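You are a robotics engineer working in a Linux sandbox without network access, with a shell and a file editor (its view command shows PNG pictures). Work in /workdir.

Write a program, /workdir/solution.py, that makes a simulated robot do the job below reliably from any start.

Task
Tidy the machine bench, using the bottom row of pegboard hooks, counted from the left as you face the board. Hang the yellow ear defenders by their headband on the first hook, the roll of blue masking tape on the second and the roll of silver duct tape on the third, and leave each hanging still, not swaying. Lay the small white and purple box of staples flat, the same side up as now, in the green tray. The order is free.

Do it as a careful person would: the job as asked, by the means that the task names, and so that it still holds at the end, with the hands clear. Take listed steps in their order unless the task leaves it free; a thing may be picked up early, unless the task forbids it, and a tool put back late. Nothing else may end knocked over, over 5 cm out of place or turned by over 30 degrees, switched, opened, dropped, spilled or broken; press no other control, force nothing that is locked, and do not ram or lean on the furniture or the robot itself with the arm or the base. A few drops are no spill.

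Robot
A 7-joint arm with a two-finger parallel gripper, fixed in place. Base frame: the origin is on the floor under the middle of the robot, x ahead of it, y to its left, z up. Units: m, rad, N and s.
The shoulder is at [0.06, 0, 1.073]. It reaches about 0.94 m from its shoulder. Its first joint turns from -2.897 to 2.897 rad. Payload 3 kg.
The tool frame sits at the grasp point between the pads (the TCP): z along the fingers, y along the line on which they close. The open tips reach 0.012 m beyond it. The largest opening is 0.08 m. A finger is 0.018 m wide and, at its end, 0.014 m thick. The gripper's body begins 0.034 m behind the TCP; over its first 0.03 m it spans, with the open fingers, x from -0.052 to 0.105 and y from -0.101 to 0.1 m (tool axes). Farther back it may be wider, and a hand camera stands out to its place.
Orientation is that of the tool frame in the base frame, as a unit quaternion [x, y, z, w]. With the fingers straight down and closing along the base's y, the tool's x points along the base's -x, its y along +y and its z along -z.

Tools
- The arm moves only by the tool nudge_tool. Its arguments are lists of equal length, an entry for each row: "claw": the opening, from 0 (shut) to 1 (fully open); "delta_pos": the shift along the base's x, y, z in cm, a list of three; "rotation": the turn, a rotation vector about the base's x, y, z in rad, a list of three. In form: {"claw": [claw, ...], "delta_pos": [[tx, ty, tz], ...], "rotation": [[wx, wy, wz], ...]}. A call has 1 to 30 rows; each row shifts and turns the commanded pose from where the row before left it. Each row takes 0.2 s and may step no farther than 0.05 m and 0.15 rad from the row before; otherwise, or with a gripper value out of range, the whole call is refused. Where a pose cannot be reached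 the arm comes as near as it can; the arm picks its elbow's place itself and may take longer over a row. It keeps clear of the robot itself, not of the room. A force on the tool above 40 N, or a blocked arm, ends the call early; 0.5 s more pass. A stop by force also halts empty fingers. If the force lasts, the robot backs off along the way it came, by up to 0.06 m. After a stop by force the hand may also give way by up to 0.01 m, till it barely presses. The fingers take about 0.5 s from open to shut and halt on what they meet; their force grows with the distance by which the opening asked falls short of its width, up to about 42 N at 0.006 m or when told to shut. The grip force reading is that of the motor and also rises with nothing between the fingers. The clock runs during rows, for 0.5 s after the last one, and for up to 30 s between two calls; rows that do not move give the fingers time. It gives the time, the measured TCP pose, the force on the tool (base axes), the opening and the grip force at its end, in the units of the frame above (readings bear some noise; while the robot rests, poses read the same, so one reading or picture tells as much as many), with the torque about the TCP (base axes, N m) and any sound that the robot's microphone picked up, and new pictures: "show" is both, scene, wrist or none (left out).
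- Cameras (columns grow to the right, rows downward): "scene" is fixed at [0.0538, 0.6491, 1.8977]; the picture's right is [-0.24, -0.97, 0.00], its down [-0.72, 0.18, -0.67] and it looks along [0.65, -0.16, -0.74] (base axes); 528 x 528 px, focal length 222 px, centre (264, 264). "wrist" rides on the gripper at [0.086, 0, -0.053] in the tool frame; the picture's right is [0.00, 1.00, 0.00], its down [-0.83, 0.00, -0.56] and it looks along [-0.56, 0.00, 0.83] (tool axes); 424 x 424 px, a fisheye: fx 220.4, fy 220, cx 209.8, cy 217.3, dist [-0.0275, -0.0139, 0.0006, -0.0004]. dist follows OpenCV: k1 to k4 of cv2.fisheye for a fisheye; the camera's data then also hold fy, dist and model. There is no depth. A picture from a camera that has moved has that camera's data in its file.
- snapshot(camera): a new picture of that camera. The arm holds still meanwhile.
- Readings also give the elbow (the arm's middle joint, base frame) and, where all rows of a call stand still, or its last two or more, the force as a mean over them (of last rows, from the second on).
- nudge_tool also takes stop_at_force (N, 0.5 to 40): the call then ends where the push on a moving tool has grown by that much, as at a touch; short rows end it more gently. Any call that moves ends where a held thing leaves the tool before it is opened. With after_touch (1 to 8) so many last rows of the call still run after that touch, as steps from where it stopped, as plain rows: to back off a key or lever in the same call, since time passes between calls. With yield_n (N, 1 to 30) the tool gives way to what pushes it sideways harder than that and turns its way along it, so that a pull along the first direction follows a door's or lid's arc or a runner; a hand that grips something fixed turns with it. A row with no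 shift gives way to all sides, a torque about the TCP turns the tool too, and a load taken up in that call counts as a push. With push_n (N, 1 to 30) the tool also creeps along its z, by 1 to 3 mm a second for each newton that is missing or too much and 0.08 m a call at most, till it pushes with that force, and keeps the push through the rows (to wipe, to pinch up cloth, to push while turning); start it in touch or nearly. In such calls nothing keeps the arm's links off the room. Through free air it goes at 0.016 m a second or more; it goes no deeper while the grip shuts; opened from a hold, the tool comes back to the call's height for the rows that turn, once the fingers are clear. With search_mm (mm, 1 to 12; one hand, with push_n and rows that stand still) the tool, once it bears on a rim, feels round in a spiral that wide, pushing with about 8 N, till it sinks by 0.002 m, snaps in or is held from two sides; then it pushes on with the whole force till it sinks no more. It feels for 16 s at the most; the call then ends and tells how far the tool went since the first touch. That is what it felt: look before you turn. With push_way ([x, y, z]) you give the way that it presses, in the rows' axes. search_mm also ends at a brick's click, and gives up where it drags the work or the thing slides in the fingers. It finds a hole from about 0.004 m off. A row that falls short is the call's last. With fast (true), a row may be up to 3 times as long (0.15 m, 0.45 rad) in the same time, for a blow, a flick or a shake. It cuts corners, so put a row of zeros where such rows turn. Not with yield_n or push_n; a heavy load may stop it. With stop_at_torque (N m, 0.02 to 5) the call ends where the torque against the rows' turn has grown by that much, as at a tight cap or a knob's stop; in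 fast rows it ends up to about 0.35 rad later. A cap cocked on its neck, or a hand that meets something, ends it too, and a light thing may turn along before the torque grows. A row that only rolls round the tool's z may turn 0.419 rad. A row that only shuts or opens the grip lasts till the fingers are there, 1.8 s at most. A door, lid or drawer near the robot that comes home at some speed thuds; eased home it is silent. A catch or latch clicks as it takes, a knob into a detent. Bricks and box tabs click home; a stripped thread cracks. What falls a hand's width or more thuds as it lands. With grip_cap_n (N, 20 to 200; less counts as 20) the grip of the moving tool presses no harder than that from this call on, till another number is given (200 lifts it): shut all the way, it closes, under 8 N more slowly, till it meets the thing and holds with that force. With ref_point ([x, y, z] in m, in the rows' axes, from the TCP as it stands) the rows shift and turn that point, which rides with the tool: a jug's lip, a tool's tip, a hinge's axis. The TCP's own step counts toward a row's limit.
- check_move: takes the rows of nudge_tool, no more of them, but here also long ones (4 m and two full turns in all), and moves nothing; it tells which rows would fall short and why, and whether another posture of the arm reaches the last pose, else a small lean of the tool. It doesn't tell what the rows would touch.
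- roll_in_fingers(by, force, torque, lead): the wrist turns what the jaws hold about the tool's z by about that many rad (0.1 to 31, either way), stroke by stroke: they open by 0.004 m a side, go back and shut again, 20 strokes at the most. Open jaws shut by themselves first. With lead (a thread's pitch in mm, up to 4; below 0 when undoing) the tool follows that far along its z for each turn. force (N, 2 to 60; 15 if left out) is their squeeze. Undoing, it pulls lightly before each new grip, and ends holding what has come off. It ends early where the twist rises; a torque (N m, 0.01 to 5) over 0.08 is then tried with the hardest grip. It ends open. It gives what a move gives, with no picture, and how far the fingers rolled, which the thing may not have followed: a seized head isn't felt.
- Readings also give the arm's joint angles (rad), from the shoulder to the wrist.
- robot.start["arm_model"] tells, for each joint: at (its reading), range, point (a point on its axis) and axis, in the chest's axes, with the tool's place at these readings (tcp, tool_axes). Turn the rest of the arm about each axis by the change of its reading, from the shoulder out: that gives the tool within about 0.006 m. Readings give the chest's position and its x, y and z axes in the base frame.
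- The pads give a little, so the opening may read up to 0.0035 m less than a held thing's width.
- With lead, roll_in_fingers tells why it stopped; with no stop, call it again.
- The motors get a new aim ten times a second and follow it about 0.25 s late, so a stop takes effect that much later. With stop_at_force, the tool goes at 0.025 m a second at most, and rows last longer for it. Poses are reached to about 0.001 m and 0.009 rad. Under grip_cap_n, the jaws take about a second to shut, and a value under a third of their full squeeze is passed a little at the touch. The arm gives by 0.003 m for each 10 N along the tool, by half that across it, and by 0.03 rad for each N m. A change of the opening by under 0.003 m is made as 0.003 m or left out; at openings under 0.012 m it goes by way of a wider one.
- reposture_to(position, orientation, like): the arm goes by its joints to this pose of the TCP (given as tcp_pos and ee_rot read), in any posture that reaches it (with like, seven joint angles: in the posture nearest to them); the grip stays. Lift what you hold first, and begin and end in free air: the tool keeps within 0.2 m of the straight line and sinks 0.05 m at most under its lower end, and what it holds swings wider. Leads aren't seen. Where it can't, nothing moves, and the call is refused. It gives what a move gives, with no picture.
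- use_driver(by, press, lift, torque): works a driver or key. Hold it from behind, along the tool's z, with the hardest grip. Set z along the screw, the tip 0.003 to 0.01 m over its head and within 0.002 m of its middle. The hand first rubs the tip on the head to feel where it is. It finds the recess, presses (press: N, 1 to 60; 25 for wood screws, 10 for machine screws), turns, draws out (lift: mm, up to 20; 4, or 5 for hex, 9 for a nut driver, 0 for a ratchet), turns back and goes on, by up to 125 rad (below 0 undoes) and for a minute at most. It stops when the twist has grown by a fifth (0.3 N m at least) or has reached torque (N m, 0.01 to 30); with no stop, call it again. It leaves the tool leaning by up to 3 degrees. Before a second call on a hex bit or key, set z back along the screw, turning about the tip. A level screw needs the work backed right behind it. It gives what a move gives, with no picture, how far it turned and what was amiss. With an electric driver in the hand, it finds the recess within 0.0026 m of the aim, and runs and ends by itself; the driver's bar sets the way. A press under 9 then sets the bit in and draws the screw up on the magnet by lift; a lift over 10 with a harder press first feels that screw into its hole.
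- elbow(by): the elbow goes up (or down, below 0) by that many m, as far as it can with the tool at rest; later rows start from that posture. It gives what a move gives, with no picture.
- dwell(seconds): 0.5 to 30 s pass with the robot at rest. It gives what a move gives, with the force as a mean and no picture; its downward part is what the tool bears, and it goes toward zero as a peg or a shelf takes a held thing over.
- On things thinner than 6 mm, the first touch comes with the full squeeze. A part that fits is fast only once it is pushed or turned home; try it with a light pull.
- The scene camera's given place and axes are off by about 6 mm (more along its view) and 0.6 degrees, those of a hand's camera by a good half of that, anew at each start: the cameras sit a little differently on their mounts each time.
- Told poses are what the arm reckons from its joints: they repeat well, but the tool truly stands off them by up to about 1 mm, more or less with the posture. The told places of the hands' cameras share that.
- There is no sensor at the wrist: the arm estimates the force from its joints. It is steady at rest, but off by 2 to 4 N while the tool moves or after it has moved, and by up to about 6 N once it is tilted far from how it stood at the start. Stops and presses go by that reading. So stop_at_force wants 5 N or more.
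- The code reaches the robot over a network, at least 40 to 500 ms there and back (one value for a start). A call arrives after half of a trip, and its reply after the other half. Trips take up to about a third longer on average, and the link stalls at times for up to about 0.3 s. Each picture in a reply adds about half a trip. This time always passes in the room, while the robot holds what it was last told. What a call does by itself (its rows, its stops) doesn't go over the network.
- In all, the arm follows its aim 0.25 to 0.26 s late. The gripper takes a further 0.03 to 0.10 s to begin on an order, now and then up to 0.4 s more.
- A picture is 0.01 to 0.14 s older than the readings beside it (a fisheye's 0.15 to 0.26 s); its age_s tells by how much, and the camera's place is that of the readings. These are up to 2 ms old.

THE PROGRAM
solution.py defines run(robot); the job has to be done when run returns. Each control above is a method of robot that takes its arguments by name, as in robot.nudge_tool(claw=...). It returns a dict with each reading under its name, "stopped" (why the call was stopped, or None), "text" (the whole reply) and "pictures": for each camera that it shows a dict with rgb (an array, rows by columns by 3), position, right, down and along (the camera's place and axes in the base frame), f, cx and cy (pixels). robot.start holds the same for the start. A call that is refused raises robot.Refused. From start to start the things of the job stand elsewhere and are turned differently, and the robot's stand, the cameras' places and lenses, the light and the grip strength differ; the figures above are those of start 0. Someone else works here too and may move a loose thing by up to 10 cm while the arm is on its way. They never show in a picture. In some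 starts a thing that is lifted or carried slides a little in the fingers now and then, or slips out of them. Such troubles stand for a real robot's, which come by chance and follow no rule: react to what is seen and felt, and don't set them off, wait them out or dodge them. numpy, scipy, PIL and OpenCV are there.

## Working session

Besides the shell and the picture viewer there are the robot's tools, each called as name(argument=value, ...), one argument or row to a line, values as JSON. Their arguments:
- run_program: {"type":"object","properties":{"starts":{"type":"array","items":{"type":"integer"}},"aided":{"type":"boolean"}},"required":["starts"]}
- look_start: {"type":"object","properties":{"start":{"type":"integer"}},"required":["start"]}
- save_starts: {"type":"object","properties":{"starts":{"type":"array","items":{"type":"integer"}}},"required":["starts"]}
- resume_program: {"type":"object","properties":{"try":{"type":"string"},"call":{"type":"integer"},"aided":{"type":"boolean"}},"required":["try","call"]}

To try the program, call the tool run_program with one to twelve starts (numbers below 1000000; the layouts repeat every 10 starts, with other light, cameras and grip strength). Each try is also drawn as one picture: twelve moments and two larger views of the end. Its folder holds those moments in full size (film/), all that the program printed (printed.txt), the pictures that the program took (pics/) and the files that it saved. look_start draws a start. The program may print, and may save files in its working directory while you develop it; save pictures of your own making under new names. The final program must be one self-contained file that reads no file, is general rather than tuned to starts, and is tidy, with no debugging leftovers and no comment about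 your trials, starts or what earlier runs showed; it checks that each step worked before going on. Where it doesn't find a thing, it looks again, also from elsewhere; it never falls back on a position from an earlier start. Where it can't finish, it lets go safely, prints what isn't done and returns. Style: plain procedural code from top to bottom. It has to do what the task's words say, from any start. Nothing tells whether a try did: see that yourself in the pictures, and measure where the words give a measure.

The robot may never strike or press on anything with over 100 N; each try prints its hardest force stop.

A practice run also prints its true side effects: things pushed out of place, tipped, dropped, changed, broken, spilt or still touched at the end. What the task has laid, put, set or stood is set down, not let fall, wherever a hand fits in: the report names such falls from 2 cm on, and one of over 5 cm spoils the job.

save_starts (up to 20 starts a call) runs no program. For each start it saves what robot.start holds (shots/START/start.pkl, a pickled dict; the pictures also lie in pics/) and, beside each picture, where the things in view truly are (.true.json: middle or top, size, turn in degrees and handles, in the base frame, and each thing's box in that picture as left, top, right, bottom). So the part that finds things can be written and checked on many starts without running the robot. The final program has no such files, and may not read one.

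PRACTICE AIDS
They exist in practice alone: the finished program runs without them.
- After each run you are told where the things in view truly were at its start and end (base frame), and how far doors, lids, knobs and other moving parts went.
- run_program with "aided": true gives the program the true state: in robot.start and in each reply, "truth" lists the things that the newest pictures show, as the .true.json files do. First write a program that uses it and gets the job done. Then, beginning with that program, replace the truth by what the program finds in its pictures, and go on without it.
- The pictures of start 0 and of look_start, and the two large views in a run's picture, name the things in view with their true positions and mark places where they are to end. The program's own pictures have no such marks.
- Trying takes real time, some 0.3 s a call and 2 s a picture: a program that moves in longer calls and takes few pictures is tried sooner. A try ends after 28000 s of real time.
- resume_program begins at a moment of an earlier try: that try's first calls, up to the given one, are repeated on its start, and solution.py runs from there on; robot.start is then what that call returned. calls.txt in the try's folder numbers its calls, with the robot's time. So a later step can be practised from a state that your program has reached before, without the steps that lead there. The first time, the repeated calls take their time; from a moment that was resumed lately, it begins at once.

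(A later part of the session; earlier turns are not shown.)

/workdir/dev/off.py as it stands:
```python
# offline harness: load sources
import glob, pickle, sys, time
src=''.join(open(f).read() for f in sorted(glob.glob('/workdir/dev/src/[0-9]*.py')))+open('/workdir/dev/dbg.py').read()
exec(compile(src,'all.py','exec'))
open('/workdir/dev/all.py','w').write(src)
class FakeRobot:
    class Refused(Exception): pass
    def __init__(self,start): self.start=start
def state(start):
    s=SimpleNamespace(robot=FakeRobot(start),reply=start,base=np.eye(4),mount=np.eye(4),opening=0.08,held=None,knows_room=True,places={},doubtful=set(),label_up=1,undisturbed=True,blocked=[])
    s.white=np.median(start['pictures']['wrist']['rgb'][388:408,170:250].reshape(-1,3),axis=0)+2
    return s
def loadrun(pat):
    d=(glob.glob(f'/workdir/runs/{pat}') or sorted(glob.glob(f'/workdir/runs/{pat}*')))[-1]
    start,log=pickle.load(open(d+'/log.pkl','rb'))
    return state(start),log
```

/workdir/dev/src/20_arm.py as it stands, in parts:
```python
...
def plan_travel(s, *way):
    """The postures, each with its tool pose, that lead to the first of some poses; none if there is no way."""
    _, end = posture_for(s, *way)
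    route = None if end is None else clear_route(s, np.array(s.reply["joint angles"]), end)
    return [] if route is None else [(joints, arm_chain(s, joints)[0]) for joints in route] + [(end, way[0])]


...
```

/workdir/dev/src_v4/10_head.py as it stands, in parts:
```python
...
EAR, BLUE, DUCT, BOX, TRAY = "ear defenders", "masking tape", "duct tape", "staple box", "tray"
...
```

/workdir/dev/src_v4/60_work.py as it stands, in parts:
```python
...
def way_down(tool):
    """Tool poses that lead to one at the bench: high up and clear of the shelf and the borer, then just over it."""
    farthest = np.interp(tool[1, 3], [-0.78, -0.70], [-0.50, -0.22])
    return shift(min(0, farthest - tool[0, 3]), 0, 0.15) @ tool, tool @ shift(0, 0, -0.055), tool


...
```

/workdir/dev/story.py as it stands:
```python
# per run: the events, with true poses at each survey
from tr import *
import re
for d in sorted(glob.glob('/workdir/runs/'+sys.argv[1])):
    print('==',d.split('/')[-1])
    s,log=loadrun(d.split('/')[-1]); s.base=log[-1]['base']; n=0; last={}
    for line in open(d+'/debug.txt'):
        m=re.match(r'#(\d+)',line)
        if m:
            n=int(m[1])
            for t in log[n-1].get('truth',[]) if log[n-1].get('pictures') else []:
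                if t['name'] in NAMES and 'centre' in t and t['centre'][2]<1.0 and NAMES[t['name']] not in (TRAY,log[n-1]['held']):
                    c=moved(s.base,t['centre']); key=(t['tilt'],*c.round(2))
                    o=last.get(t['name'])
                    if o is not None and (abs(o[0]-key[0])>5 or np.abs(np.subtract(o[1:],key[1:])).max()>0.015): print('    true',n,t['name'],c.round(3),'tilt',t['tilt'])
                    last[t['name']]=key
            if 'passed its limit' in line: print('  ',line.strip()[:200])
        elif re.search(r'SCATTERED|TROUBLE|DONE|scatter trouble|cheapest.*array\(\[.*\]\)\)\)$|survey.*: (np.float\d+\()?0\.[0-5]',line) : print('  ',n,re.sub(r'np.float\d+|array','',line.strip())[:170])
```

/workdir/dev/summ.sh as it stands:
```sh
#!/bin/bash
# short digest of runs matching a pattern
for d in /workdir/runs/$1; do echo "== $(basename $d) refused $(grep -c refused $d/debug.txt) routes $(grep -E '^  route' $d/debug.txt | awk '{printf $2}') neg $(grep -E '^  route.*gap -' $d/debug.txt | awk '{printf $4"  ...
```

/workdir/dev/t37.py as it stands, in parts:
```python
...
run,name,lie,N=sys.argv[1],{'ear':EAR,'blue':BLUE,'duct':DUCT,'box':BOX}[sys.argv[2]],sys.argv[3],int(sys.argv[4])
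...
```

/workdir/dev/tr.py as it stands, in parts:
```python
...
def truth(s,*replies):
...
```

run_program(
  starts=[60,61,62,63,64,65,66,67,68,69],
  aided=true,
)

```text
start 60: the program ran to its end; ended at 289 s after 118 calls; force stops 0; side effects: none; picture: runs/021_start60/film.png
truly, at the start (base frame, m): ear defenders middle [0.629, 0.322, 0.921], turned 141.0 degrees; bottom left pegboard hook top [0.36, 0.81, 1.503], turned -45.0 degrees; masking tape middle [0.383, 0.39, 0.892], turned 108.0 degrees; bottom second pegboard hook top [0.551, 0.642, 1.502], turned -45.0 degrees; duct tape middle [0.351, 0.17, 0.904], turned 33.0 degrees; bottom third pegboard hook top [0.701, 0.468, 1.503], turned -45.0 degrees; staple box middle [0.499, 0.197, 0.892], turned 133.0 degrees; offcuts tray inside top [0.573, -0.021, 0.928], turned 135.0 degrees; borer feed lever middle [0.756, -0.097, 1.324], turned to -0.0 degrees (shut 0.0, open 60.0); borer quill middle [0.746, 0.011, 1.114], slid to -0.0 (shut 0.0, open 0.05); borer spindle middle [0.746, 0.011, 1.018], turned to 0.0 degrees (shut 0.0, open 360.0); offcuts tray middle [0.573, -0.021, 0.96], turned 135.0 degrees; masking tape middle [0.899, 0.307, 1.465], turned 124.0 degrees
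truly, at the end (base frame, m): ear defenders middle [0.349, 0.805, 1.418], turned -49.0 degrees; bottom left pegboard hook top [0.36, 0.81, 1.503], turned -45.0 degrees; masking tape middle [0.551, 0.642, 1.465], turned -46.0 degrees; bottom second pegboard hook top [0.551, 0.642, 1.502], turned -45.0 degrees; duct tape middle [0.701, 0.469, 1.466], turned 133.0 degrees; bottom third pegboard hook top [0.701, 0.468, 1.503], turned -45.0 degrees; staple box middle [0.577, 0.008, 0.94], turned -118.0 degrees; offcuts tray inside top [0.573, -0.021, 0.928], turned 135.0 degrees; putty jar middle [0.509, 0.649, 1.335], turned -51.0 degrees; putty jar middle [0.566, 0.592, 1.335], turned -49.0 degrees; putty jar middle [0.449, 0.708, 1.335], turned -46.0 degrees; putty jar middle [0.624, 0.535, 1.335], turned -44.0 degrees; masking tape middle [0.647, 0.558, 1.669], turned 124.0 degrees; masking tape middle [0.379, 0.829, 1.668], turned 125.0 degrees
truly, parts that move: borer feed lever turns from 0 (shut) to 60 (open) degrees: -0 at the start, -0 to -0 on the way, -0 at the end; borer quill slides from 0 (shut) to 50 (open) mm: -0 at the start, -0 to -0 on the way, -0 at the end; borer spindle turns from 0 (shut) to 360 (open) degrees: 0 at the start, 0 to 0 on the way, 0 at the end; borer switch turns from -24 (shut) to 24 (open) degrees: -24 at the start, -24 to -24 on the way, -24 at the end; nailer contact tip slides from 0 (shut) to 6 (open) mm: -0 at the start, -0 to -0 on the way, -0 at the end; nailer trigger slides from 0 (shut) to 8 (open) mm: -0 at the start, -0 to -0 on the way, -0 at the end
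All is done.

start 61: the program ran to its end; ended at 366 s after 133 calls; force stops 0; side effects: none; picture: runs/021_start61/film.png
truly, at the start (base frame, m): ear defenders middle [0.723, -0.243, 0.921], turned 35.0 degrees; bottom left pegboard hook top [0.877, 0.268, 1.503], turned -90.0 degrees; masking tape middle [0.455, -0.027, 0.892], turned -56.0 degrees; bottom second pegboard hook top [0.893, 0.014, 1.502], turned -90.0 degrees; duct tape middle [0.396, -0.196, 0.904], turned -16.0 degrees; bottom third pegboard hook top [0.877, -0.214, 1.503], turned -90.0 degrees; staple box middle [0.62, 0.027, 0.892], turned 85.0 degrees; offcuts tray inside top [0.44, -0.47, 0.928], turned 90.0 degrees; putty jar middle [0.869, -0.032, 1.335], turned -94.0 degrees; putty jar middle [0.869, -0.113, 1.335], turned -89.0 degrees; putty jar middle [0.868, 0.049, 1.335], turned -96.0 degrees; putty jar middle [0.868, 0.134, 1.335], turned -91.0 degrees
truly, at the end (base frame, m): ear defenders middle [0.867, 0.267, 1.419], turned -82.0 degrees; bottom left pegboard hook top [0.877, 0.268, 1.503], turned -90.0 degrees; masking tape middle [0.893, 0.014, 1.464], turned 89.0 degrees; bottom second pegboard hook top [0.893, 0.014, 1.502], turned -90.0 degrees; duct tape middle [0.877, -0.214, 1.466], turned -81.0 degrees; bottom third pegboard hook top [0.877, -0.214, 1.503], turned -90.0 degrees; staple box middle [0.429, -0.451, 0.94], turned 17.0 degrees; offcuts tray inside top [0.44, -0.47, 0.928], turned 90.0 degrees; putty jar middle [0.868, 0.049, 1.335], turned -96.0 degrees; putty jar middle [0.869, -0.032, 1.335], turned -94.0 degrees; putty jar middle [0.868, 0.134, 1.335], turned -91.0 degrees; putty jar middle [0.869, -0.113, 1.335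], turned -89.0 degrees; masking tape middle [0.903, -0.113, 1.669], turned 79.0 degrees; masking tape middle [0.904, 0.268, 1.668], turned 80.0 degrees
truly, parts that move: borer switch turns from -24 (shut) to 24 (open) degrees: -24 at the start, -24 to -24 on the way, -24 at the end; borer quill slides from 0 (shut) to 50 (open) mm: -0 at the start, -0 to -0 on the way, -0 at the end; borer spindle turns from 0 (shut) to 360 (open) degrees: 0 at the start, 0 to 0 on the way, 0 at the end; nailer contact tip slides from 0 (shut) to 6 (open) mm: -0 at the start, -0 to -0 on the way, -0 at the end; nailer trigger slides from 0 (shut) to 8 (open) mm: -0 at the start, -0 to -0 on the way, -0 at the end; borer feed lever turns from 0 (shut) to 60 (open) degrees: -0 at the start, -0 to -0 on the way, -0 at the end
Trouble: lost sight of the duct tape.
All is done.

start 62: the program ran to its end; ended at 293 s after 120 calls; force stops 0; side effects: none; picture: runs/021_start62/film.png
truly, at the start (base frame, m): ear defenders middle [0.516, 0.332, 0.921], turned 45.0 degrees; bottom left pegboard hook top [0.324, 0.845, 1.503], turned -45.0 degrees; masking tape middle [0.233, 0.378, 0.892], turned 72.0 degrees; bottom second pegboard hook top [0.516, 0.677, 1.502], turned -45.0 degrees; duct tape middle [0.301, 0.12, 0.904], turned -157.0 degrees; bottom third pegboard hook top [0.665, 0.504, 1.503], turned -45.0 degrees; staple box middle [0.378, 0.277, 0.892], turned -13.0 degrees; offcuts tray inside top [0.537, 0.014, 0.928], turned 135.0 degrees; borer feed lever middle [0.721, -0.062, 1.324], turned to -0.0 degrees (shut 0.0, open 60.0); borer quill middle [0.711, 0.046, 1.114], slid to -0.0 (shut 0.0, open 0.05); borer spindle middle [0.711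, 0.046, 1.018], turned to 0.0 degrees (shut 0.0, open 360.0); offcuts tray middle [0.537, 0.014, 0.96], turned 135.0 degrees
truly, at the end (base frame, m): ear defenders middle [0.315, 0.843, 1.418], turned -48.0 degrees; bottom left pegboard hook top [0.324, 0.845, 1.503], turned -45.0 degrees; masking tape middle [0.516, 0.678, 1.465], turned 146.0 degrees; bottom second pegboard hook top [0.516, 0.677, 1.502], turned -45.0 degrees; duct tape middle [0.667, 0.505, 1.465], turned 142.0 degrees; bottom third pegboard hook top [0.665, 0.504, 1.503], turned -45.0 degrees; staple box middle [0.517, 0.019, 0.94], turned -118.0 degrees; offcuts tray inside top [0.537, 0.014, 0.928], turned 135.0 degrees; putty jar middle [0.473, 0.684, 1.335], turned -51.0 degrees; putty jar middle [0.531, 0.627, 1.335], turned -49.0 degrees; putty jar middle [0.413, 0.744, 1.335], turned -46.0 degrees; putty jar middle [0.588, 0.57, 1.335], turned -44.0 degrees; masking tape middle [0.612, 0.594, 1.669], turned 124.0 degrees; masking tape middle [0.343, 0.864, 1.668], turned 125.0 degrees
truly, parts that move: borer feed lever turns from 0 (shut) to 60 (open) degrees: -0 at the start, -0 to -0 on the way, -0 at the end; borer quill slides from 0 (shut) to 50 (open) mm: -0 at the start, -0 to -0 on the way, -0 at the end; borer spindle turns from 0 (shut) to 360 (open) degrees: 0 at the start, 0 to 0 on the way, 0 at the end; borer switch turns from -24 (shut) to 24 (open) degrees: -24 at the start, -24 to -24 on the way, -24 at the end; nailer contact tip slides from 0 (shut) to 6 (open) mm: -0 at the start, -0 to -0 on the way, -0 at the end; nailer trigger slides from 0 (shut) to 8 (open) mm: -0 at the start, -0 to -0 on the way, -0 at the end
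All is done.

start 63: the program ran to its end; ended at 301 s after 114 calls; force stops 0; side effects: none; picture: runs/021_start63/film.png
truly, at the start (base frame, m): ear defenders middle [0.59, 0.27, 0.921], turned -116.0 degrees; bottom left pegboard hook top [0.36, 0.81, 1.503], turned -45.0 degrees; masking tape middle [0.231, 0.293, 0.892], turned 16.0 degrees; bottom second pegboard hook top [0.551, 0.642, 1.502], turned -45.0 degrees; duct tape middle [0.353, 0.162, 0.904], turned -144.0 degrees; bottom third pegboard hook top [0.701, 0.468, 1.503], turned -45.0 degrees; staple box middle [0.359, 0.452, 0.892], turned -90.0 degrees; offcuts tray inside top [0.573, -0.021, 0.928], turned 135.0 degrees; borer switch middle [0.704, -0.032, 1.236], turned to -24.0 degrees (shut -24.0, open 24.0); borer feed lever middle [0.756, -0.097, 1.324], turned to -0.0 degrees (shut 0.0, open 60.0); borer quill middle [0.746, 0.011, 1.114], slid to -0.0 (shut 0.0, open 0.05); borer spindle middle [0.746, 0.011, 1.018], turned to 0.0 degrees (shut 0.0, open 360.0); offcuts tray middle [0.573, -0.021, 0.96], turned 135.0 degrees
truly, at the end (base frame, m): ear defenders middle [0.354, 0.805, 1.418], turned -39.0 degrees; bottom left pegboard hook top [0.36, 0.81, 1.503], turned -45.0 degrees; masking tape middle [0.554, 0.645, 1.463], turned 135.0 degrees; bottom second pegboard hook top [0.551, 0.642, 1.502], turned -45.0 degrees; duct tape middle [0.701, 0.469, 1.466], turned -47.0 degrees; bottom third pegboard hook top [0.701, 0.468, 1.503], turned -45.0 degrees; staple box middle [0.569, -0.001, 0.94], turned -135.0 degrees; offcuts tray inside top [0.573, -0.021, 0.928], turned 135.0 degrees; putty jar middle [0.509, 0.649, 1.335], turned -51.0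 degrees; putty jar middle [0.566, 0.592, 1.335], turned -49.0 degrees; putty jar middle [0.449, 0.708, 1.335], turned -46.0 degrees; putty jar middle [0.624, 0.535, 1.335], turned -44.0 degrees; masking tape middle [0.647, 0.558, 1.669], turned 124.0 degrees; masking tape middle [0.379, 0.829, 1.668], turned 125.0 degrees
truly, parts that move: borer switch turns from -24 (shut) to 24 (open) degrees: -24 at the start, -24 to -24 on the way, -24 at the end; borer feed lever turns from 0 (shut) to 60 (open) degrees: -0 at the start, -0 to -0 on the way, -0 at the end; borer quill slides from 0 (shut) to 50 (open) mm: -0 at the start, -0 to -0 on the way, -0 at the end; borer spindle turns from 0 (shut) to 360 (open) degrees: 0 at the start, 0 to 0 on the way, 0 at the end; nailer contact tip slides from 0 (shut) to 6 (open) mm: -0 at the start, -0 to -0 on the way, -0 at the end; nailer trigger slides from 0 (shut) to 8 (open) mm: -0 at the start, -0 to -0 on the way, -0 at the end
All is done.

start 64: the program ran to its end; ended at 397 s after 145 calls; force stops 0; side effects: none; picture: runs/021_start64/film.png
truly, at the start (base frame, m): ear defenders middle [0.661, -0.095, 0.921], turned 82.0 degrees; bottom left pegboard hook top [0.827, 0.418, 1.503], turned -90.0 degrees; masking tape middle [0.331, 0.151, 0.892], turned 11.0 degrees; bottom second pegboard hook top [0.843, 0.164, 1.502], turned -90.0 degrees; duct tape middle [0.414, -0.065, 0.904], turned 55.0 degrees; bottom third pegboard hook top [0.827, -0.064, 1.503], turned -90.0 degrees; staple box middle [0.8, 0.073, 0.892], turned 170.0 degrees; offcuts tray inside top [0.39, -0.32, 0.928], turned 90.0 degrees; putty jar middle [0.819, 0.037, 1.335], turned -89.0 degrees; putty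 jar middle [0.819, 0.118, 1.335], turned -94.0 degrees; putty jar middle [0.818, 0.199, 1.335], turned -96.0 degrees; putty jar middle [0.818, 0.284, 1.335], turned -91.0 degrees
truly, at the end (base frame, m): ear defenders middle [0.82, 0.42, 1.418], turned -87.0 degrees; bottom left pegboard hook top [0.827, 0.418, 1.503], turned -90.0 degrees; masking tape middle [0.849, 0.164, 1.465], turned -78.0 degrees; bottom second pegboard hook top [0.843, 0.164, 1.502], turned -90.0 degrees; duct tape middle [0.831, -0.065, 1.464], turned 90.0 degrees; bottom third pegboard hook top [0.827, -0.064, 1.503], turned -90.0 degrees; staple box middle [0.38, -0.302, 0.94], turned 17.0 degrees; offcuts tray inside top [0.39, -0.32, 0.928], turned 90.0 degrees; putty jar middle [0.818, 0.199, 1.335], turned -96.0 degrees; putty jar middle [0.819, 0.118, 1.335], turned -94.0 degrees; putty jar middle [0.818, 0.284, 1.335], turned -91.0 degrees; putty jar middle [0.819, 0.037, 1.335], turned -89.0 degrees; masking tape middle [0.853, 0.037, 1.669], turned 79.0 degrees; masking tape middle [0.854, 0.418, 1.668], turned 80.0 degrees
truly, parts that move: borer switch turns from -24 (shut) to 24 (open) degrees: -24 at the start, -24 to -24 on the way, -24 at the end; borer quill slides from 0 (shut) to 50 (open) mm: -0 at the start, -0 to -0 on the way, -0 at the end; borer spindle turns from 0 (shut) to 360 (open) degrees: 0 at the start, 0 to 0 on the way, 0 at the end; nailer contact tip slides from 0 (shut) to 6 (open) mm: -0 at the start, -0 to -0 on the way, -0 at the end; nailer trigger slides from 0 (shut) to 8 (open) mm: -0 at the start, -0 to -0 on the way, -0 at the end; borer feed lever turns from 0 (shut) to 60 (open) degrees: -0 at the start, -0 to -0 on the way, -0 at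 the end
All is done.

start 65: the program ran to its end; ended at 445 s after 183 calls; force stops 0; side effects: none; picture: runs/021_start65/film.png
truly, at the start (base frame, m): ear defenders middle [0.613, 0.433, 0.921], turned -12.0 degrees; bottom left pegboard hook top [0.36, 0.81, 1.503], turned -45.0 degrees; masking tape middle [0.205, 0.288, 0.892], turned -9.0 degrees; bottom second pegboard hook top [0.551, 0.642, 1.502], turned -45.0 degrees; duct tape middle [0.371, 0.199, 0.904], turned 39.0 degrees; bottom third pegboard hook top [0.701, 0.468, 1.503], turned -45.0 degrees; staple box middle [0.375, 0.445, 0.892], turned -37.0 degrees; offcuts tray inside top [0.573, -0.021, 0.928], turned 135.0 degrees; borer switch middle [0.704, -0.032, 1.236], turned to -24.0 degrees (shut -24.0, open 24.0); borer feed lever middle [0.756, -0.097, 1.324], turned to -0.0 degrees (shut 0.0, open 60.0); borer quill middle [0.746, 0.011, 1.114], slid to -0.0 (shut 0.0, open 0.05); borer spindle middle [0.746, 0.011, 1.018], turned to 0.0 degrees (shut 0.0, open 360.0); offcuts tray middle [0.573, -0.021, 0.96], turned 135.0 degrees
truly, at the end (base frame, m): ear defenders middle [0.36, 0.811, 1.418], turned -43.0 degrees; bottom left pegboard hook top [0.36, 0.81, 1.503], turned -45.0 degrees; masking tape middle [0.555, 0.646, 1.463], turned 131.0 degrees; bottom second pegboard hook top [0.551, 0.642, 1.502], turned -45.0 degrees; duct tape middle [0.702, 0.469, 1.466], turned -34.0 degrees; bottom third pegboard hook top [0.701, 0.468, 1.503], turned -45.0 degrees; staple box middle [0.552, -0.017, 0.94], turned 62.0 degrees; offcuts tray inside top [0.573, -0.021, 0.928], turned 135.0 degrees; putty jar middle [0.509, 0.649, 1.335], turned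 -51.0 degrees; putty jar middle [0.566, 0.592, 1.335], turned -49.0 degrees; putty jar middle [0.449, 0.708, 1.335], turned -46.0 degrees; putty jar middle [0.624, 0.535, 1.335], turned -44.0 degrees; masking tape middle [0.647, 0.558, 1.669], turned 124.0 degrees; masking tape middle [0.379, 0.829, 1.668], turned 125.0 degrees
truly, parts that move: borer switch turns from -24 (shut) to 24 (open) degrees: -24 at the start, -24 to -24 on the way, -24 at the end; borer feed lever turns from 0 (shut) to 60 (open) degrees: -0 at the start, -0 to -0 on the way, -0 at the end; borer quill slides from 0 (shut) to 50 (open) mm: -0 at the start, -0 to -0 on the way, -0 at the end; borer spindle turns from 0 (shut) to 360 (open) degrees: 0 at the start, 0 to 0 on the way, 0 at the end; nailer contact tip slides from 0 (shut) to 6 (open) mm: -0 at the start, -0 to -0 on the way, -0 at the end; nailer trigger slides from 0 (shut) to 8 (open) mm: -0 at the start, -0 to -0 on the way, -0 at the end
Trouble: the duct tape slipped out of the fingers.
Trouble: the duct tape slipped out of the fingers.
Trouble: the staple box slipped out of the fingers.
All is done.

start 66: the program ran to its end; ended at 302 s after 118 calls; force stops 0; side effects: none; picture: runs/021_start66/film.png
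truly, at the start (base frame, m): ear defenders middle [0.595, 0.44, 0.921], turned 6.0 degrees; bottom left pegboard hook top [0.36, 0.81, 1.503], turned -45.0 degrees; masking tape middle [0.175, 0.248, 0.892], turned -103.0 degrees; bottom second pegboard hook top [0.551, 0.642, 1.502], turned -45.0 degrees; duct tape middle [0.355, 0.186, 0.904], turned 45.0 degrees; bottom third pegboard hook top [0.701, 0.468, 1.503], turned -45.0 degrees; staple box middle [0.447, 0.264, 0.892], turned -31.0 degrees; offcuts tray inside top [0.573, -0.021, 0.928], turned 135.0 degrees; borer quill middle [0.746, 0.011, 1.114], slid to -0.0 (shut 0.0, open 0.05); borer feed lever middle [0.756, -0.097, 1.324], turned to -0.0 degrees (shut 0.0, open 60.0); borer spindle middle [0.746, 0.011, 1.018], turned to 0.0 degrees (shut 0.0, open 360.0); offcuts tray middle [0.573, -0.021, 0.96], turned 135.0 degrees; masking tape middle [0.899, 0.307, 1.465], turned 124.0 degrees; putty jar middle [0.624, 0.535, 1.335], turned -44.0 degrees
truly, at the end (base frame, m): ear defenders middle [0.354, 0.803, 1.419], turned -34.0 degrees; bottom left pegboard hook top [0.36, 0.81, 1.503], turned -45.0 degrees; masking tape middle [0.552, 0.642, 1.464], turned -43.0 degrees; bottom second pegboard hook top [0.551, 0.642, 1.502], turned -45.0 degrees; duct tape middle [0.701, 0.469, 1.465], turned 129.0 degrees; bottom third pegboard hook top [0.701, 0.468, 1.503], turned -45.0 degrees; staple box middle [0.577, 0.006, 0.94], turned -117.0 degrees; offcuts tray inside top [0.573, -0.021, 0.928], turned 135.0 degrees; putty jar middle [0.509, 0.649, 1.335], turned -51.0 degrees; putty jar middle [0.566, 0.592, 1.335], turned -49.0 degrees; putty jar middle [0.449, 0.708, 1.335], turned -46.0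 degrees; putty jar middle [0.624, 0.535, 1.335], turned -44.0 degrees; masking tape middle [0.647, 0.558, 1.669], turned 124.0 degrees; masking tape middle [0.379, 0.829, 1.668], turned 125.0 degrees
truly, parts that move: borer quill slides from 0 (shut) to 50 (open) mm: -0 at the start, -0 to -0 on the way, -0 at the end; borer feed lever turns from 0 (shut) to 60 (open) degrees: -0 at the start, -0 to -0 on the way, -0 at the end; borer spindle turns from 0 (shut) to 360 (open) degrees: 0 at the start, 0 to 0 on the way, 0 at the end; borer switch turns from -24 (shut) to 24 (open) degrees: -24 at the start, -24 to -24 on the way, -24 at the end; nailer contact tip slides from 0 (shut) to 6 (open) mm: -0 at the start, -0 to -0 on the way, -0 at the end; nailer trigger slides from 0 (shut) to 8 (open) mm: -0 at the start, -0 to -0 on the way, -0 at the end
All is done.

start 67: the program ran to its end; ended at 542 s after 204 calls; force stops 0; side effects: none; picture: runs/021_start67/film.png
truly, at the start (base frame, m): ear defenders middle [0.578, 0.308, 0.921], turned 46.0 degrees; bottom left pegboard hook top [0.36, 0.81, 1.503], turned -45.0 degrees; masking tape middle [0.177, 0.268, 0.892], turned -67.0 degrees; bottom second pegboard hook top [0.551, 0.642, 1.502], turned -45.0 degrees; duct tape middle [0.291, 0.117, 0.904], turned -171.0 degrees; bottom third pegboard hook top [0.701, 0.468, 1.503], turned -45.0 degrees; staple box middle [0.253, 0.569, 0.892], turned -57.0 degrees; offcuts tray inside top [0.573, -0.021, 0.928], turned 135.0 degrees; borer switch middle [0.704, -0.032, 1.236], turned to -24.0 degrees (shut -24.0, open 24.0); borer feed lever middle [0.756, -0.097, 1.324], turned to -0.0 degrees (shut 0.0, open 60.0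); borer quill middle [0.746, 0.011, 1.114], slid to -0.0 (shut 0.0, open 0.05); borer spindle middle [0.746, 0.011, 1.018], turned to 0.0 degrees (shut 0.0, open 360.0); offcuts tray middle [0.573, -0.021, 0.96], turned 135.0 degrees
truly, at the end (base frame, m): ear defenders middle [0.355, 0.802, 1.419], turned -37.0 degrees; bottom left pegboard hook top [0.36, 0.81, 1.503], turned -45.0 degrees; masking tape middle [0.55, 0.641, 1.465], turned -35.0 degrees; bottom second pegboard hook top [0.551, 0.642, 1.502], turned -45.0 degrees; duct tape middle [0.701, 0.469, 1.465], turned -146.0 degrees; bottom third pegboard hook top [0.701, 0.468, 1.503], turned -45.0 degrees; putty jar middle [0.509, 0.649, 1.335], turned -51.0 degrees; putty jar middle [0.566, 0.592, 1.335], turned -49.0 degrees; putty jar middle [0.449, 0.708, 1.335], turned -46.0 degrees; putty jar middle [0.624, 0.535, 1.335], turned -44.0 degrees; masking tape middle [0.647, 0.558, 1.669], turned 124.0 degrees; masking tape middle [0.379, 0.829, 1.668], turned 125.0 degrees
truly, parts that move: borer switch turns from -24 (shut) to 24 (open) degrees: -24 at the start, -24 to -24 on the way, -24 at the end; borer feed lever turns from 0 (shut) to 60 (open) degrees: -0 at the start, -0 to -0 on the way, -0 at the end; borer quill slides from 0 (shut) to 50 (open) mm: -0 at the start, -0 to -0 on the way, -0 at the end; borer spindle turns from 0 (shut) to 360 (open) degrees: 0 at the start, 0 to 0 on the way, 0 at the end; nailer contact tip slides from 0 (shut) to 6 (open) mm: -0 at the start, -0 to -0 on the way, -0 at the end; nailer trigger slides from 0 (shut) to 8 (open) mm: -0 at the start, -0 to -0 on the way, -0 at the end
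Trouble: the ear defenders slipped out of the fingers.
Trouble: the ear defenders slipped out of the fingers.
Trouble: the staple box slipped out of the fingers.
Trouble: the staple box slipped out of the fingers.
All is done.

start 68: the program ran to its end; ended at 327 s after 128 calls; force stops 0; side effects: none; picture: runs/021_start68/film.png
truly, at the start (base frame, m): ear defenders middle [0.618, 0.322, 0.921], turned 126.0 degrees; bottom left pegboard hook top [0.36, 0.81, 1.503], turned -45.0 degrees; masking tape middle [0.25, 0.345, 0.892], turned 31.0 degrees; bottom second pegboard hook top [0.551, 0.642, 1.502], turned -45.0 degrees; duct tape middle [0.364, 0.221, 0.904], turned 148.0 degrees; bottom third pegboard hook top [0.701, 0.468, 1.503], turned -45.0 degrees; staple box middle [0.287, 0.601, 0.892], turned -29.0 degrees; offcuts tray inside top [0.573, -0.021, 0.928], turned 135.0 degrees; borer switch middle [0.704, -0.032, 1.236], turned to -24.0 degrees (shut -24.0, open 24.0); borer feed lever middle [0.756, -0.097, 1.324], turned to -0.0 degrees (shut 0.0, open 60.0); borer quill middle [0.746, 0.011, 1.114], slid to -0.0 (shut 0.0, open 0.05); borer spindle middle [0.746, 0.011, 1.018], turned to 0.0 degrees (shut 0.0, open 360.0); offcuts tray middle [0.573, -0.021, 0.96], turned 135.0 degrees
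truly, at the end (base frame, m): ear defenders middle [0.357, 0.812, 1.418], turned -41.0 degrees; bottom left pegboard hook top [0.36, 0.81, 1.503], turned -45.0 degrees; masking tape middle [0.553, 0.644, 1.463], turned 135.0 degrees; bottom second pegboard hook top [0.551, 0.642, 1.502], turned -45.0 degrees; duct tape middle [0.702, 0.47, 1.466], turned 146.0 degrees; bottom third pegboard hook top [0.701, 0.468, 1.503], turned -45.0 degrees; putty jar middle [0.509, 0.649, 1.335], turned -51.0 degrees; putty jar middle [0.566, 0.592, 1.335], turned -49.0 degrees; putty jar middle [0.449, 0.708, 1.335], turned -46.0 degrees; putty jar middle [0.624, 0.535, 1.335], turned -44.0 degrees; masking tape middle [0.647, 0.558, 1.669], turned 124.0 degrees; masking tape middle [0.379, 0.829, 1.668], turned 125.0 degrees
truly, parts that move: borer switch turns from -24 (shut) to 24 (open) degrees: -24 at the start, -24 to -24 on the way, -24 at the end; borer feed lever turns from 0 (shut) to 60 (open) degrees: -0 at the start, -0 to -0 on the way, -0 at the end; borer quill slides from 0 (shut) to 50 (open) mm: -0 at the start, -0 to -0 on the way, -0 at the end; borer spindle turns from 0 (shut) to 360 (open) degrees: 0 at the start, 0 to 0 on the way, 0 at the end; nailer contact tip slides from 0 (shut) to 6 (open) mm: -0 at the start, -0 to -0 on the way, -0 at the end; nailer trigger slides from 0 (shut) to 8 (open) mm: -0 at the start, -0 to -0 on the way, -0 at the end
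All is done.

start 69: the program ran to its end; ended at 450 s after 189 calls; force stops 0; side effects: none; picture: runs/021_start69/film.png
truly, at the start (base frame, m): ear defenders middle [0.681, -0.077, 0.921], turned -67.0 degrees; bottom left pegboard hook top [0.827, 0.418, 1.503], turned -90.0 degrees; masking tape middle [0.327, 0.128, 0.892], turned 122.0 degrees; bottom second pegboard hook top [0.843, 0.164, 1.502], turned -90.0 degrees; duct tape middle [0.315, -0.058, 0.904], turned -31.0 degrees; bottom third pegboard hook top [0.827, -0.064, 1.503], turned -90.0 degrees; staple box middle [0.577, 0.28, 0.892], turned -86.0 degrees; offcuts tray inside top [0.39, -0.32, 0.928], turned 90.0 degrees; putty jar middle [0.819, 0.037, 1.335], turned -89.0 degrees; putty jar middle [0.819, 0.118, 1.335], turned -94.0 degrees; putty jar middle [0.818, 0.199, 1.335], turned -96.0 degrees; putty jar middle [0.818, 0.284, 1.335], turned -91.0 degrees
truly, at the end (base frame, m): ear defenders middle [0.82, 0.423, 1.418], turned -96.0 degrees; bottom left pegboard hook top [0.827, 0.418, 1.503], turned -90.0 degrees; masking tape middle [0.845, 0.165, 1.464], turned 164.0 degrees; bottom second pegboard hook top [0.843, 0.164, 1.502], turned -90.0 degrees; duct tape middle [0.828, -0.064, 1.466], turned 78.0 degrees; bottom third pegboard hook top [0.827, -0.064, 1.503], turned -90.0 degrees; staple box middle [0.414, -0.303, 0.94], turned -180.0 degrees; offcuts tray inside top [0.39, -0.32, 0.928], turned 90.0 degrees; putty jar middle [0.818, 0.199, 1.335], turned -96.0 degrees; putty jar middle [0.819, 0.118, 1.335], turned -94.0 degrees; putty jar middle [0.818, 0.284, 1.335], turned -91.0 degrees; putty jar middle [0.819, 0.037, 1.335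], turned -89.0 degrees; masking tape middle [0.853, 0.037, 1.669], turned 79.0 degrees; masking tape middle [0.854, 0.418, 1.668], turned 80.0 degrees
truly, parts that move: borer switch turns from -24 (shut) to 24 (open) degrees: -24 at the start, -24 to -24 on the way, -24 at the end; borer quill slides from 0 (shut) to 50 (open) mm: -0 at the start, -0 to -0 on the way, -0 at the end; borer spindle turns from 0 (shut) to 360 (open) degrees: 0 at the start, 0 to 0 on the way, 0 at the end; nailer contact tip slides from 0 (shut) to 6 (open) mm: -0 at the start, -0 to -0 on the way, -0 at the end; nailer trigger slides from 0 (shut) to 8 (open) mm: -0 at the start, -0 to -0 on the way, -0 at the end; borer feed lever turns from 0 (shut) to 60 (open) degrees: -0 at the start, -0 to -0 on the way, -0 at the end
Trouble: the masking tape slipped out of the fingers.
Trouble: the masking tape slipped out of the fingers.
Trouble: the masking tape slipped out of the fingers.
All is done.
```

```bash
cd /workdir/dev; python story.py '021_start6[14578]' | cut -c1-170; ./summ.sh '021_*' 'xxxx'; n=$(grep -n 'TROUBLE' ../runs/021_start61/debug.txt | cut -d: -f1); sed -n "$((n-22)),$((n+1))p" ../runs/021_start61/debug.txt | cut -c1-150
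```

```text
== 021_start61
   47 DONE ear defenders
    true 52 duct tape [-0.582 -0.585  0.904] tilt 0
   52 TROUBLE lost sight of the duct tape
   87 DONE duct tape
   108 DONE masking tape
    true 126 staple box [-0.499 -0.794  0.94 ] tilt 0
   126 DONE staple box
== 021_start64
   47 DONE ear defenders
   68 DONE duct tape
    true 73 masking tape [-0.619 -0.33   0.892] tilt 0
   97 DONE masking tape
    true 113 staple box [-0.332 -0.501  0.892] tilt 0
    true 139 staple box [-0.496 -0.795  0.94 ] tilt 0
   139 DONE staple box
== 021_start65
   49 DONE ear defenders
   59 TROUBLE the duct tape slipped out of the fingers
    true 62 duct tape [-0.448 -0.521  0.904] tilt 0
   81 TROUBLE the duct tape slipped out of the fingers
    true 84 duct tape [-0.446 -0.487  0.904] tilt 0
   116 DONE duct tape
   137 DONE masking tape
   146 TROUBLE the staple box slipped out of the fingers
    true 176 staple box [-0.499 -0.795  0.94 ] tilt 0
   176 DONE staple box
== 021_start67
   32 TROUBLE the ear defenders slipped out of the fingers
    true 35 ear defenders [-0.275 -0.515  0.921] tilt 0
   54 TROUBLE the ear defenders slipped out of the fingers
    true 57 ear defenders [-0.281 -0.494  0.921] tilt 0
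   90 DONE ear defenders
    true 95 duct tape [-0.507 -0.554  0.904] tilt 0
   118 DONE duct tape
   139 DONE masking tape
   149 TROUBLE the staple box slipped out of the fingers
    true 152 staple box [-0.285 -0.271  0.892] tilt 0
   169 TROUBLE the staple box slipped out of the fingers
    true 172 staple box [-0.346 -0.542  0.892] tilt 0
    true 197 staple box [-0.497 -0.795  0.94 ] tilt 0
   197 DONE staple box
== 021_start68
    true 30 ear defenders [-0.162 -0.578  0.921] tilt 0
   59 DONE ear defenders
   81 DONE duct tape
   102 DONE masking tape
    true 122 staple box [-0.487 -0.795  0.94 ] tilt 0
   122 DONE staple box
== 021_start60 refused 3 routes 0000000000111301020101 neg -0.001 -0.001 -0.006 
== 021_start61 refused 2 routes 00010000001111000000001101010101 neg -0.001 -0.013 -0.013 
== 021_start62 refused 2 routes 00000000001110101010101 neg -0.001 -0.014 -0.013 
== 021_start63 refused 1 routes 0001000000111301010101 neg -0.001 
== 021_start64 refused 1 routes 000000000011130101100000000110101 neg -0.001 -0.017 -0.014 
== 021_start65 refused 2 routes 000000000011231000000011000000001101011000000111101 neg -0.001 -0.016 -0.016 
== 021_start66 refused 2 routes 0001000000111101010121 neg -0.001 -0.016 -0.016 -0.008 
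== 021_start67 refused 2 routes 000000000011000000001100000000110100101110000001111000000110101 neg -0.001 -0.011 -0.006 -0.016 -0.016 
== 021_start68 refused 1 routes 000100000011101011011101 neg -0.001 -0.009 -0.01 
== 021_start69 refused 2 routes 00000000001122010000000001101000000011000000011110110 neg -0.001 -0.001 -0.003 
#42 t110 nudge [-0.0695 -0.0368  1.3949] q [0.39, 0.62, -0.06, 0.91, -1.4, 0.35, -1.71] F [-1.0, -2.2, -1.6] w 0.0647 
#43 t113 nudge [-0.1191 -0.037   1.3949] q [0.48, 0.39, -0.13, 1.21, -1.6, 0.36, -1.48] F [0.8, -2.7, -1.0] w 0.0647 
#44 t114 nudge [-0.2203 -0.0367  1.3945] q [0.58, 0.06, -0.12, 1.64, -1.8, 0.48, -1.3] F [0.6, -2.3, -0.5] w 0.0647 
#45 t115 nudge pic [-0.2203 -0.0368  1.3946] q [0.58, 0.06, -0.12, 1.63, -1.8, 0.48, -1.31] F [0.9, -3.0, -0.6] w 0.0647 
  hanging ear defenders 0.69 [ 0.002 -0.004  0.002] [-0.0411  0.0996  0.0346]
#46 t116 nudge pic [-0.2203 -0.0368  1.3945] q [0.58, 0.06, -0.12, 1.63, -1.8, 0.48, -1.31] F [0.8, -3.0, -0.6] w 0.0647 
  hanging ear defenders 0.74 [ 0.001 -0.004  0.002] [-0.042   0.0413  0.0334]
#47 t118 nudge pic [-0.2203 -0.0368  1.3945] q [0.58, 0.06, -0.12, 1.63, -1.8, 0.48, -1.31] F [0.8, -2.9, -0.6] w 0.0647 
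  hanging ear defenders 0.71 [ 0.001  -0.004   0.0015] [-0.042   0.0413  0.0334]
DONE ear defenders
  cheapest 0.4 ('tool x', array([-0.8323,  0.4805,  0.2764]), 'z', array([-0.2393,  0.1382, -0.9611]), 'at', array([-0.5086, -0.4975,  0.921 ]), (0.04
  route 0 gap 0.012
#48 t138 reposture [-0.41, -0.3, -0.01, 2.36, 0.03, 1.37, 0.1] [-0.5088 -0.498   1.0712] q [-0.4, -0.3, -0.02, 2.36, 0.02, 1.36, 0.1] F [0.5, 0.8, -0.
#49 t139 nudge [-0.5087 -0.4979  1.0711] q [-0.4, -0.3, -0.02, 2.36, 0.02, 1.36, 0.1] F [0.4, 0.9, -0.9] w 0.0428 
#50 t140 nudge pic [-0.5087 -0.4979  1.0711] q [-0.4, -0.3, -0.02, 2.36, 0.02, 1.36, 0.1] F [0.3, 0.9, -0.8] w 0.0428 
  settle duct tape [-0.531  -0.5381  0.904 ] z [0. 0. 1.] -0.0 0.9
#51 t145 nudge [-0.4941 -0.5042  0.9735] q [-0.4, -0.13, -0.02, 2.44, 0.03, 1.11, 0.09] F [-1.1, 1.0, -1.5] w 0.0428 
#52 t146 nudge pic [-0.494  -0.5043  0.9737] q [-0.4, -0.13, -0.02, 2.44, 0.03, 1.11, 0.09] F [-1.2, 0.9, -1.5] w 0.0428 
  settle duct tape [-0.543  -0.5411  0.904 ] z [0. 0. 1.] -0.0 0.05
  settle duct tape [-0.6245 -0.538   0.9375] z [ 0.07 -1.    0.  ] 0.07 0.3
  settle duct tape [-0.5484 -0.5574  0.9375] z [0.91 0.42 0.  ] 2.01 0.34
  settle duct tape [-0.5655 -0.532   0.9375] z [0.96 0.27 0.  ] 1.84 0.24
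TROUBLE lost sight of the duct tape
#53 t150 nudge [-0.4911 -0.5057  1.0598] q [-0.39, -0.23, -0.03, 2.31, 0.02, 1.34, 0.1] F [2.6, -0.6, -2.9] w 0.0428 
```

```bash
cd /workdir/dev; cat t37.py; python - <<'E'
from tr import *
for k in range(10):
    s,log=loadrun(f'021_start6{k}'); s.base=log[-1]['base']; P=truth(s,*log[14:24])
    print(k,{n[:4]:(P[n][:2,3].round(2).tolist(),round(float(np.arctan2(P[n][1,0],P[n][0,0])),1)) for n in (EAR,DUCT,BLUE,BOX) if n in P})
E
```

```text
# Monte Carlo coverage of the approach planner
from tr import *
import off
off.DEBUG=lambda *a:None
run,name,lie,N=sys.argv[1],{'ear':EAR,'blue':BLUE,'duct':DUCT,'box':BOX}[sys.argv[2]],sys.argv[3],int(sys.argv[4])
s,log=loadrun(run); s.base=log[-1]['base']; s.mount=log[-1]['mount']; s.reply=log[21]
s.hooks={EAR:np.array([0,-0.075,1.503]),BLUE:np.array([0,-0.329,1.503]),DUCT:np.array([0,-0.5576,1.503])}
places=truth(s,*log[14:22]); order=[EAR,DUCT,BLUE,BOX]
places={k:v for k,v in places.items() if k==TRAY or order.index(k)>order.index(name)}
cg=carrying_grips(s,name); off.carrying_grips=lambda s,n:cg
L={'flat':SHAPES[name].lies[0][0],'edge':ON_EDGE,'end':ON_END,'down':turn(X,np.pi)}[lie]
area=eval(sys.argv[5]) if len(sys.argv)>5 else ((-0.3,0),(-0.72,-0.3))
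rng=np.random.default_rng(1); res=[]
while len(res)<N:
    P=shift(rng.uniform(*area[0]),rng.uniform(*area[1]),0)@turn(Z,rng.uniform(0,6.28))@resting(name,L,BENCH_TOP)
    s.places=dict(places)
    if room_round(s,name,P)<0.0 : continue
    s.places[name]=P; t0=time.time()
    try:
        grip,opening,push=choose_approach(s,name); T=s.places[name]@grip; r='grip' if push is None else 'push'
        extra=f'z{T[:3,2].round(2)} rel{(T-P)[:3,3].round(3)} {None if push is None else push.round(2)}'
    except RuntimeError as e: r='none'; extra=''
    res.append(r)
    if r!='grip': print(r,P[:3,3].round(3),'y',P[:2,1].round(2),extra,round(time.time()-t0),flush=True)
print({k:res.count(k) for k in set(res)})
0 {'ear ': ([-0.16, -0.61], 1.7), 'duct': ([-0.51, -0.52], -0.2), 'mask': ([-0.33, -0.39], 1.1), 'stap': ([-0.39, -0.61], 1.5)}
1 {'ear ': ([-0.18, -0.62], 0.6), 'duct': ([-0.53, -0.54], -0.3), 'mask': ([-0.47, -0.37], -1.0), 'stap': ([-0.31, -0.32], 1.5)}
2 {'ear ': ([-0.28, -0.62], -0.0), 'duct': ([-0.58, -0.57], 2.8), 'mask': ([-0.45, -0.34], 0.5), 'stap': ([-0.41, -0.51], -1.0)}
3 {'ear ': ([-0.28, -0.58], -2.8), 'duct': ([-0.51, -0.53], 3.0), 'mask': ([-0.51, -0.35], -0.5), 'stap': ([-0.3, -0.33], -2.4)}
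4 {'ear ': ([-0.17, -0.59], 1.4), 'duct': ([-0.46, -0.56], 1.0), 'mask': ([-0.54, -0.34], 0.2), 'stap': ([-0.08, -0.42], 3.0)}
5 {'ear ': ([-0.17, -0.54], -1.0), 'duct': ([-0.47, -0.51], -0.1), 'mask': ([-0.53, -0.33], -0.9), 'stap': ([-0.3, -0.34], -1.4)}
6 {'ear ': ([-0.17, -0.54], -0.7), 'duct': ([-0.49, -0.51], 0.0), 'mask': ([-0.58, -0.34], -2.6), 'stap': ([-0.37, -0.52], -1.3)}
7 {'ear ': ([-0.25, -0.63], 0.0), 'duct': ([-0.59, -0.52], 2.5), 'mask': ([-0.56, -0.33], -2.0), 'stap': ([-0.3, -0.17], -1.8)}
8 {'ear ': ([-0.17, -0.61], 1.4), 'duct': ([-0.46, -0.49], 1.8), 'mask': ([-0.46, -0.33], -0.2), 'stap': ([-0.25, -0.17], -1.3)}
9 {'ear ': ([-0.24, -0.59], -1.2), 'duct': ([-0.56, -0.55], -0.5), 'mask': ([-0.55, -0.36], 2.1), 'stap': ([-0.3, -0.21], -1.5)}
```

```bash
cd /workdir/dev; python - <<'E'
t=open('t37.py').read()
t=t.replace("        extra=f'z","        if not plan_travel(s,*way_down(T)): r='noway'\n        extra=f'z").replace('s.reply=log[21]','s.reply=log[23]').replace('log[14:22]','log[14:24]').replace('default_rng(1)','default_rng(int(run[-1]))')
open('t37.py','w').write(t)
E
(for r in 021_start60 021_start61; do for a in "ear flat 30 ((-0.35,-0.12),(-0.68,-0.48))" "box flat 50 ((-0.45,-0.04),(-0.65,-0.13))" "duct flat 25 ((-0.66,-0.42),(-0.62,-0.42))" "blue flat 25 ((-0.66,-0.3),(-0.45,-0.28))"; do echo "-- $r $a"; python t37.py $r $a; done; done > o1.txt 2>&1 &
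for r in 021_start62 021_start64; do for a in "ear flat 30 ((-0.35,-0.12),(-0.68,-0.48))" "box flat 50 ((-0.45,-0.04),(-0.65,-0.13))" "duct flat 25 ((-0.66,-0.42),(-0.62,-0.42))" "blue flat 25 ((-0.66,-0.3),(-0.45,-0.28))"; do echo "-- $r $a"; python t37.py $r $a; done; done > o2.txt 2>&1; wait); cat o1.txt o2.txt | cut -c1-170
```

```text
Still running in the background as job /tmp/bash_jobs.1000/a5b5506d7517 (pid 6816).
```

```bash
cat /tmp/bash_jobs.1000/a5b5506d7517/stdout | cut -c1-150
```

```text
-- 021_start60 ear flat 30 ((-0.35,-0.12),(-0.68,-0.48))
{'grip': 30}
-- 021_start60 box flat 50 ((-0.45,-0.04),(-0.65,-0.13))
push [-0.098 -0.633  0.892] y [ 0.99 -0.13] z[ 0.34 -0.   -0.94] rel[ 0.041 -0.013  0.008] [-0.08  0.08  0.  ] 23
push [-0.048 -0.294  0.892] y [ 0.81 -0.59] z[ 0.34  0.   -0.94] rel[-0.04  -0.062  0.008] [0.   0.11 0.  ] 8
push [-0.061 -0.411  0.892] y [1.   0.05] z[ 0.34  0.   -0.94] rel[-0.02  -0.078  0.008] [0.   0.11 0.  ] 20
push [-0.068 -0.59   0.892] y [ 0.99 -0.13] z[ 0.  0. -1.] rel[-0.04  -0.062  0.008] [0.   0.11 0.  ] 27
push [-0.438 -0.276  0.892] y [-0.1   0.99] z[-0.39 -0.   -0.92] rel[ 0.08  -0.01   0.008] [-0.1  -0.04  0.  ] 28
push [-0.042 -0.486  0.892] y [-0.91  0.41] z[ 0.34  0.   -0.94] rel[-0.02  -0.078  0.008] [0.   0.11 0.  ] 29
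push [-0.057 -0.169  0.892] y [ 1.   -0.01] z[ 0.34  0.   -0.94] rel[-0.036  0.017  0.008] [0.04 0.1  0.  ] 12
push [-0.049 -0.343  0.892] y [-0.91 -0.42] z[ 0.34 -0.   -0.94] rel[-0.04   0.062  0.008] [-0.   -0.11  0.  ] 5
push [-0.42  -0.613  0.892] y [0.74 0.68] z[-0.39 -0.   -0.92] rel[0.036 0.029 0.008] [-0.1   0.04  0.  ] 27
{'grip': 41, 'push': 9}
-- 021_start60 duct flat 25 ((-0.66,-0.42),(-0.62,-0.42))
none [-0.656 -0.457  0.904] y [0.52 0.85]  29
{'none': 1, 'grip': 24}
-- 021_start60 blue flat 25 ((-0.66,-0.3),(-0.45,-0.28))
{'grip': 25}
-- 021_start61 ear flat 30 ((-0.35,-0.12),(-0.68,-0.48))
{'grip': 30}
-- 021_start61 box flat 50 ((-0.45,-0.04),(-0.65,-0.13))
push [-0.042 -0.524  0.892] y [-1.   -0.04] z[ 0.34 -0.   -0.94] rel[-0.02   0.078  0.008] [-0.   -0.11  0.  ] 34
push [-0.052 -0.247  0.892] y [0.97 0.25] z[ 0.  0. -1.] rel[-0.04   0.07   0.008] [-0.   -0.11  0.  ] 8
push [-0.054 -0.441  0.892] y [-0.96 -0.28] z[ 0.  0. -1.] rel[-0.04   0.07   0.008] [-0.   -0.11  0.  ] 21
push [-0.103 -0.585  0.892] y [ 0.99 -0.11] z[ 0.34  0.   -0.94] rel[0.043 0.004 0.008] [-0.1   0.04  0.  ] 27
none [-0.079 -0.641  0.892] y [-0.94 -0.33]  17
push [-0.04  -0.514  0.892] y [0.81 0.58] z[ 0.34  0.   -0.94] rel[-0.02  -0.046  0.008] [0.   0.11 0.  ] 34
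{'grip': 44, 'push': 5, 'none': 1}
-- 021_start61 duct flat 25 ((-0.66,-0.42),(-0.62,-0.42))
{'grip': 25}
-- 021_start61 blue flat 25 ((-0.66,-0.3),(-0.45,-0.28))
none [-0.65  -0.322  0.892] y [ 0.24 -0.97]  16
push [-0.314 -0.327  0.892] y [ 0.25 -0.97] z[ 0.  0. -1.] rel[0.064 0.048 0.008] [-0.1  -0.04  0.  ] 37
none [-0.646 -0.36   0.892] y [-0.25 -0.97]  16
none [-0.638 -0.341  0.892] y [0.8 0.6]  14
none [-0.651 -0.336  0.892] y [0.49 0.87]  17
{'none': 4, 'grip': 20, 'push': 1}
-- 021_start62 ear flat 30 ((-0.35,-0.12),(-0.68,-0.48))
push [-0.142 -0.507  0.922] y [0.94 0.26] z[ 0.34  0.   -0.94] rel[0.042 0.018 0.038] [-0.1  -0.04  0.  ] 35
{'push': 1, 'grip': 29}
-- 021_start62 box flat 50 ((-0.45,-0.04),(-0.65,-0.13))
push [-0.24  -0.187  0.892] y [0.99 0.16] z[ 0.  0. -1.] rel[0.011 0.08  0.008] [-0.04 -0.1   0.  ] 14
push [-0.404 -0.64   0.892] y [0.87 0.5 ] z[-0.39 -0.   -0.92] rel[0.036 0.029 0.008] [-0.1   0.04  0.  ] 28
push [-0.242 -0.148  0.892] y [-0.99  0.15] z[ 0.  0. -1.] rel[0.03  0.072 0.008] [-0.04 -0.1   0.  ] 12
push [-0.047 -0.418  0.892] y [-0.91 -0.42] z[ 0.34  0.   -0.94] rel[-0.04   0.062  0.008] [-0.   -0.11  0.  ] 19
push [-0.056 -0.619  0.892] y [-0.97  0.26] z[ 0.34  0.   -0.94] rel[0.    0.078 0.008] [-0.   -0.11  0.  ] 17
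none [-0.056 -0.281  0.892] y [ 1.   -0.07]  6
push [-0.051 -0.511  0.892] y [-1.   -0.06] z[ 0.34  0.   -0.94] rel[-0.02   0.07   0.008] [-0.   -0.11  0.  ] 25
push [-0.055 -0.643  0.892] y [0.97 0.24] z[ 0.  0. -1.] rel[-0.04   0.07   0.008] [-0.   -0.11  0.  ] 16
{'none': 1, 'grip': 42, 'push': 7}
-- 021_start62 duct flat 25 ((-0.66,-0.42),(-0.62,-0.42))
{'grip': 25}
-- 021_start62 blue flat 25 ((-0.66,-0.3),(-0.45,-0.28))
{'grip': 25}
-- 021_start64 ear flat 30 ((-0.35,-0.12),(-0.68,-0.48))
push [-0.133 -0.578  0.922] y [0.15 0.97] z[ 0.34  0.   -0.94] rel[0.006 0.04  0.038] [-0.11  0.    0.  ] 36
push [-0.147 -0.604  0.922] y [ 0.98 -0.07] z[ 0.34 -0.   -0.94] rel[ 0.05  -0.021  0.038] [-0.1   0.04  0.  ] 40
push [-0.34  -0.497  0.922] y [ 0.23 -0.95] z[-0. -0. -1.] rel[ 0.    -0.07   0.018] [0.   0.11 0.  ] 18
push [-0.324 -0.546  0.922] y [-0.08 -0.98] z[-0.68 -0.   -0.73] rel[-0.024 -0.057  0.038] [0.04 0.1  0.  ] 17
{'push': 4, 'grip': 26}
-- 021_start64 box flat 50 ((-0.45,-0.04),(-0.65,-0.13))
push [-0.063 -0.304  0.892] y [-0.74  0.67] z[ 0.34 -0.   -0.94] rel[-0.02   0.046  0.008] [-0.   -0.11  0.  ] 8
push [-0.057 -0.468  0.892] y [-0.99  0.16] z[ 0.34 -0.   -0.94] rel[-0.02  -0.078  0.008] [0.   0.11 0.  ] 21
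push [-0.087 -0.451  0.892] y [ 1.   -0.07] z[ 0.34  0.   -0.94] rel[-0.03  -0.072  0.008] [0.04 0.1  0.  ] 26
push [-0.071 -0.29   0.892] y [-0.89 -0.47] z[ 0.  0. -1.] rel[-0.02   0.078  0.008] [-0.   -0.11  0.  ] 9
push [-0.415 -0.325  0.892] y [-0.12  0.99] z[ 0.  0. -1.] rel[-0.072  0.008  0.008] [ 0.1  -0.04  0.  ] 21
push [-0.071 -0.52   0.892] y [-1.   -0.04] z[ 0.34  0.   -0.94] rel[-0.04   0.062  0.008] [-0.   -0.11  0.  ] 37
push [-0.349 -0.168  0.892] y [-0.87 -0.49] z[-0.39  0.   -0.92] rel[ 0.04  -0.062  0.008] [0.   0.11 0.  ] 15
{'grip': 43, 'push': 7}
-- 021_start64 duct flat 25 ((-0.66,-0.42),(-0.62,-0.42))
none [-0.641 -0.499  0.904] y [-0.7  -0.71]  29
none [-0.65  -0.437  0.904] y [ 0.23 -0.97]  23
{'grip': 23, 'none': 2}
-- 021_start64 blue flat 25 ((-0.66,-0.3),(-0.45,-0.28))
{'grip': 25}
```

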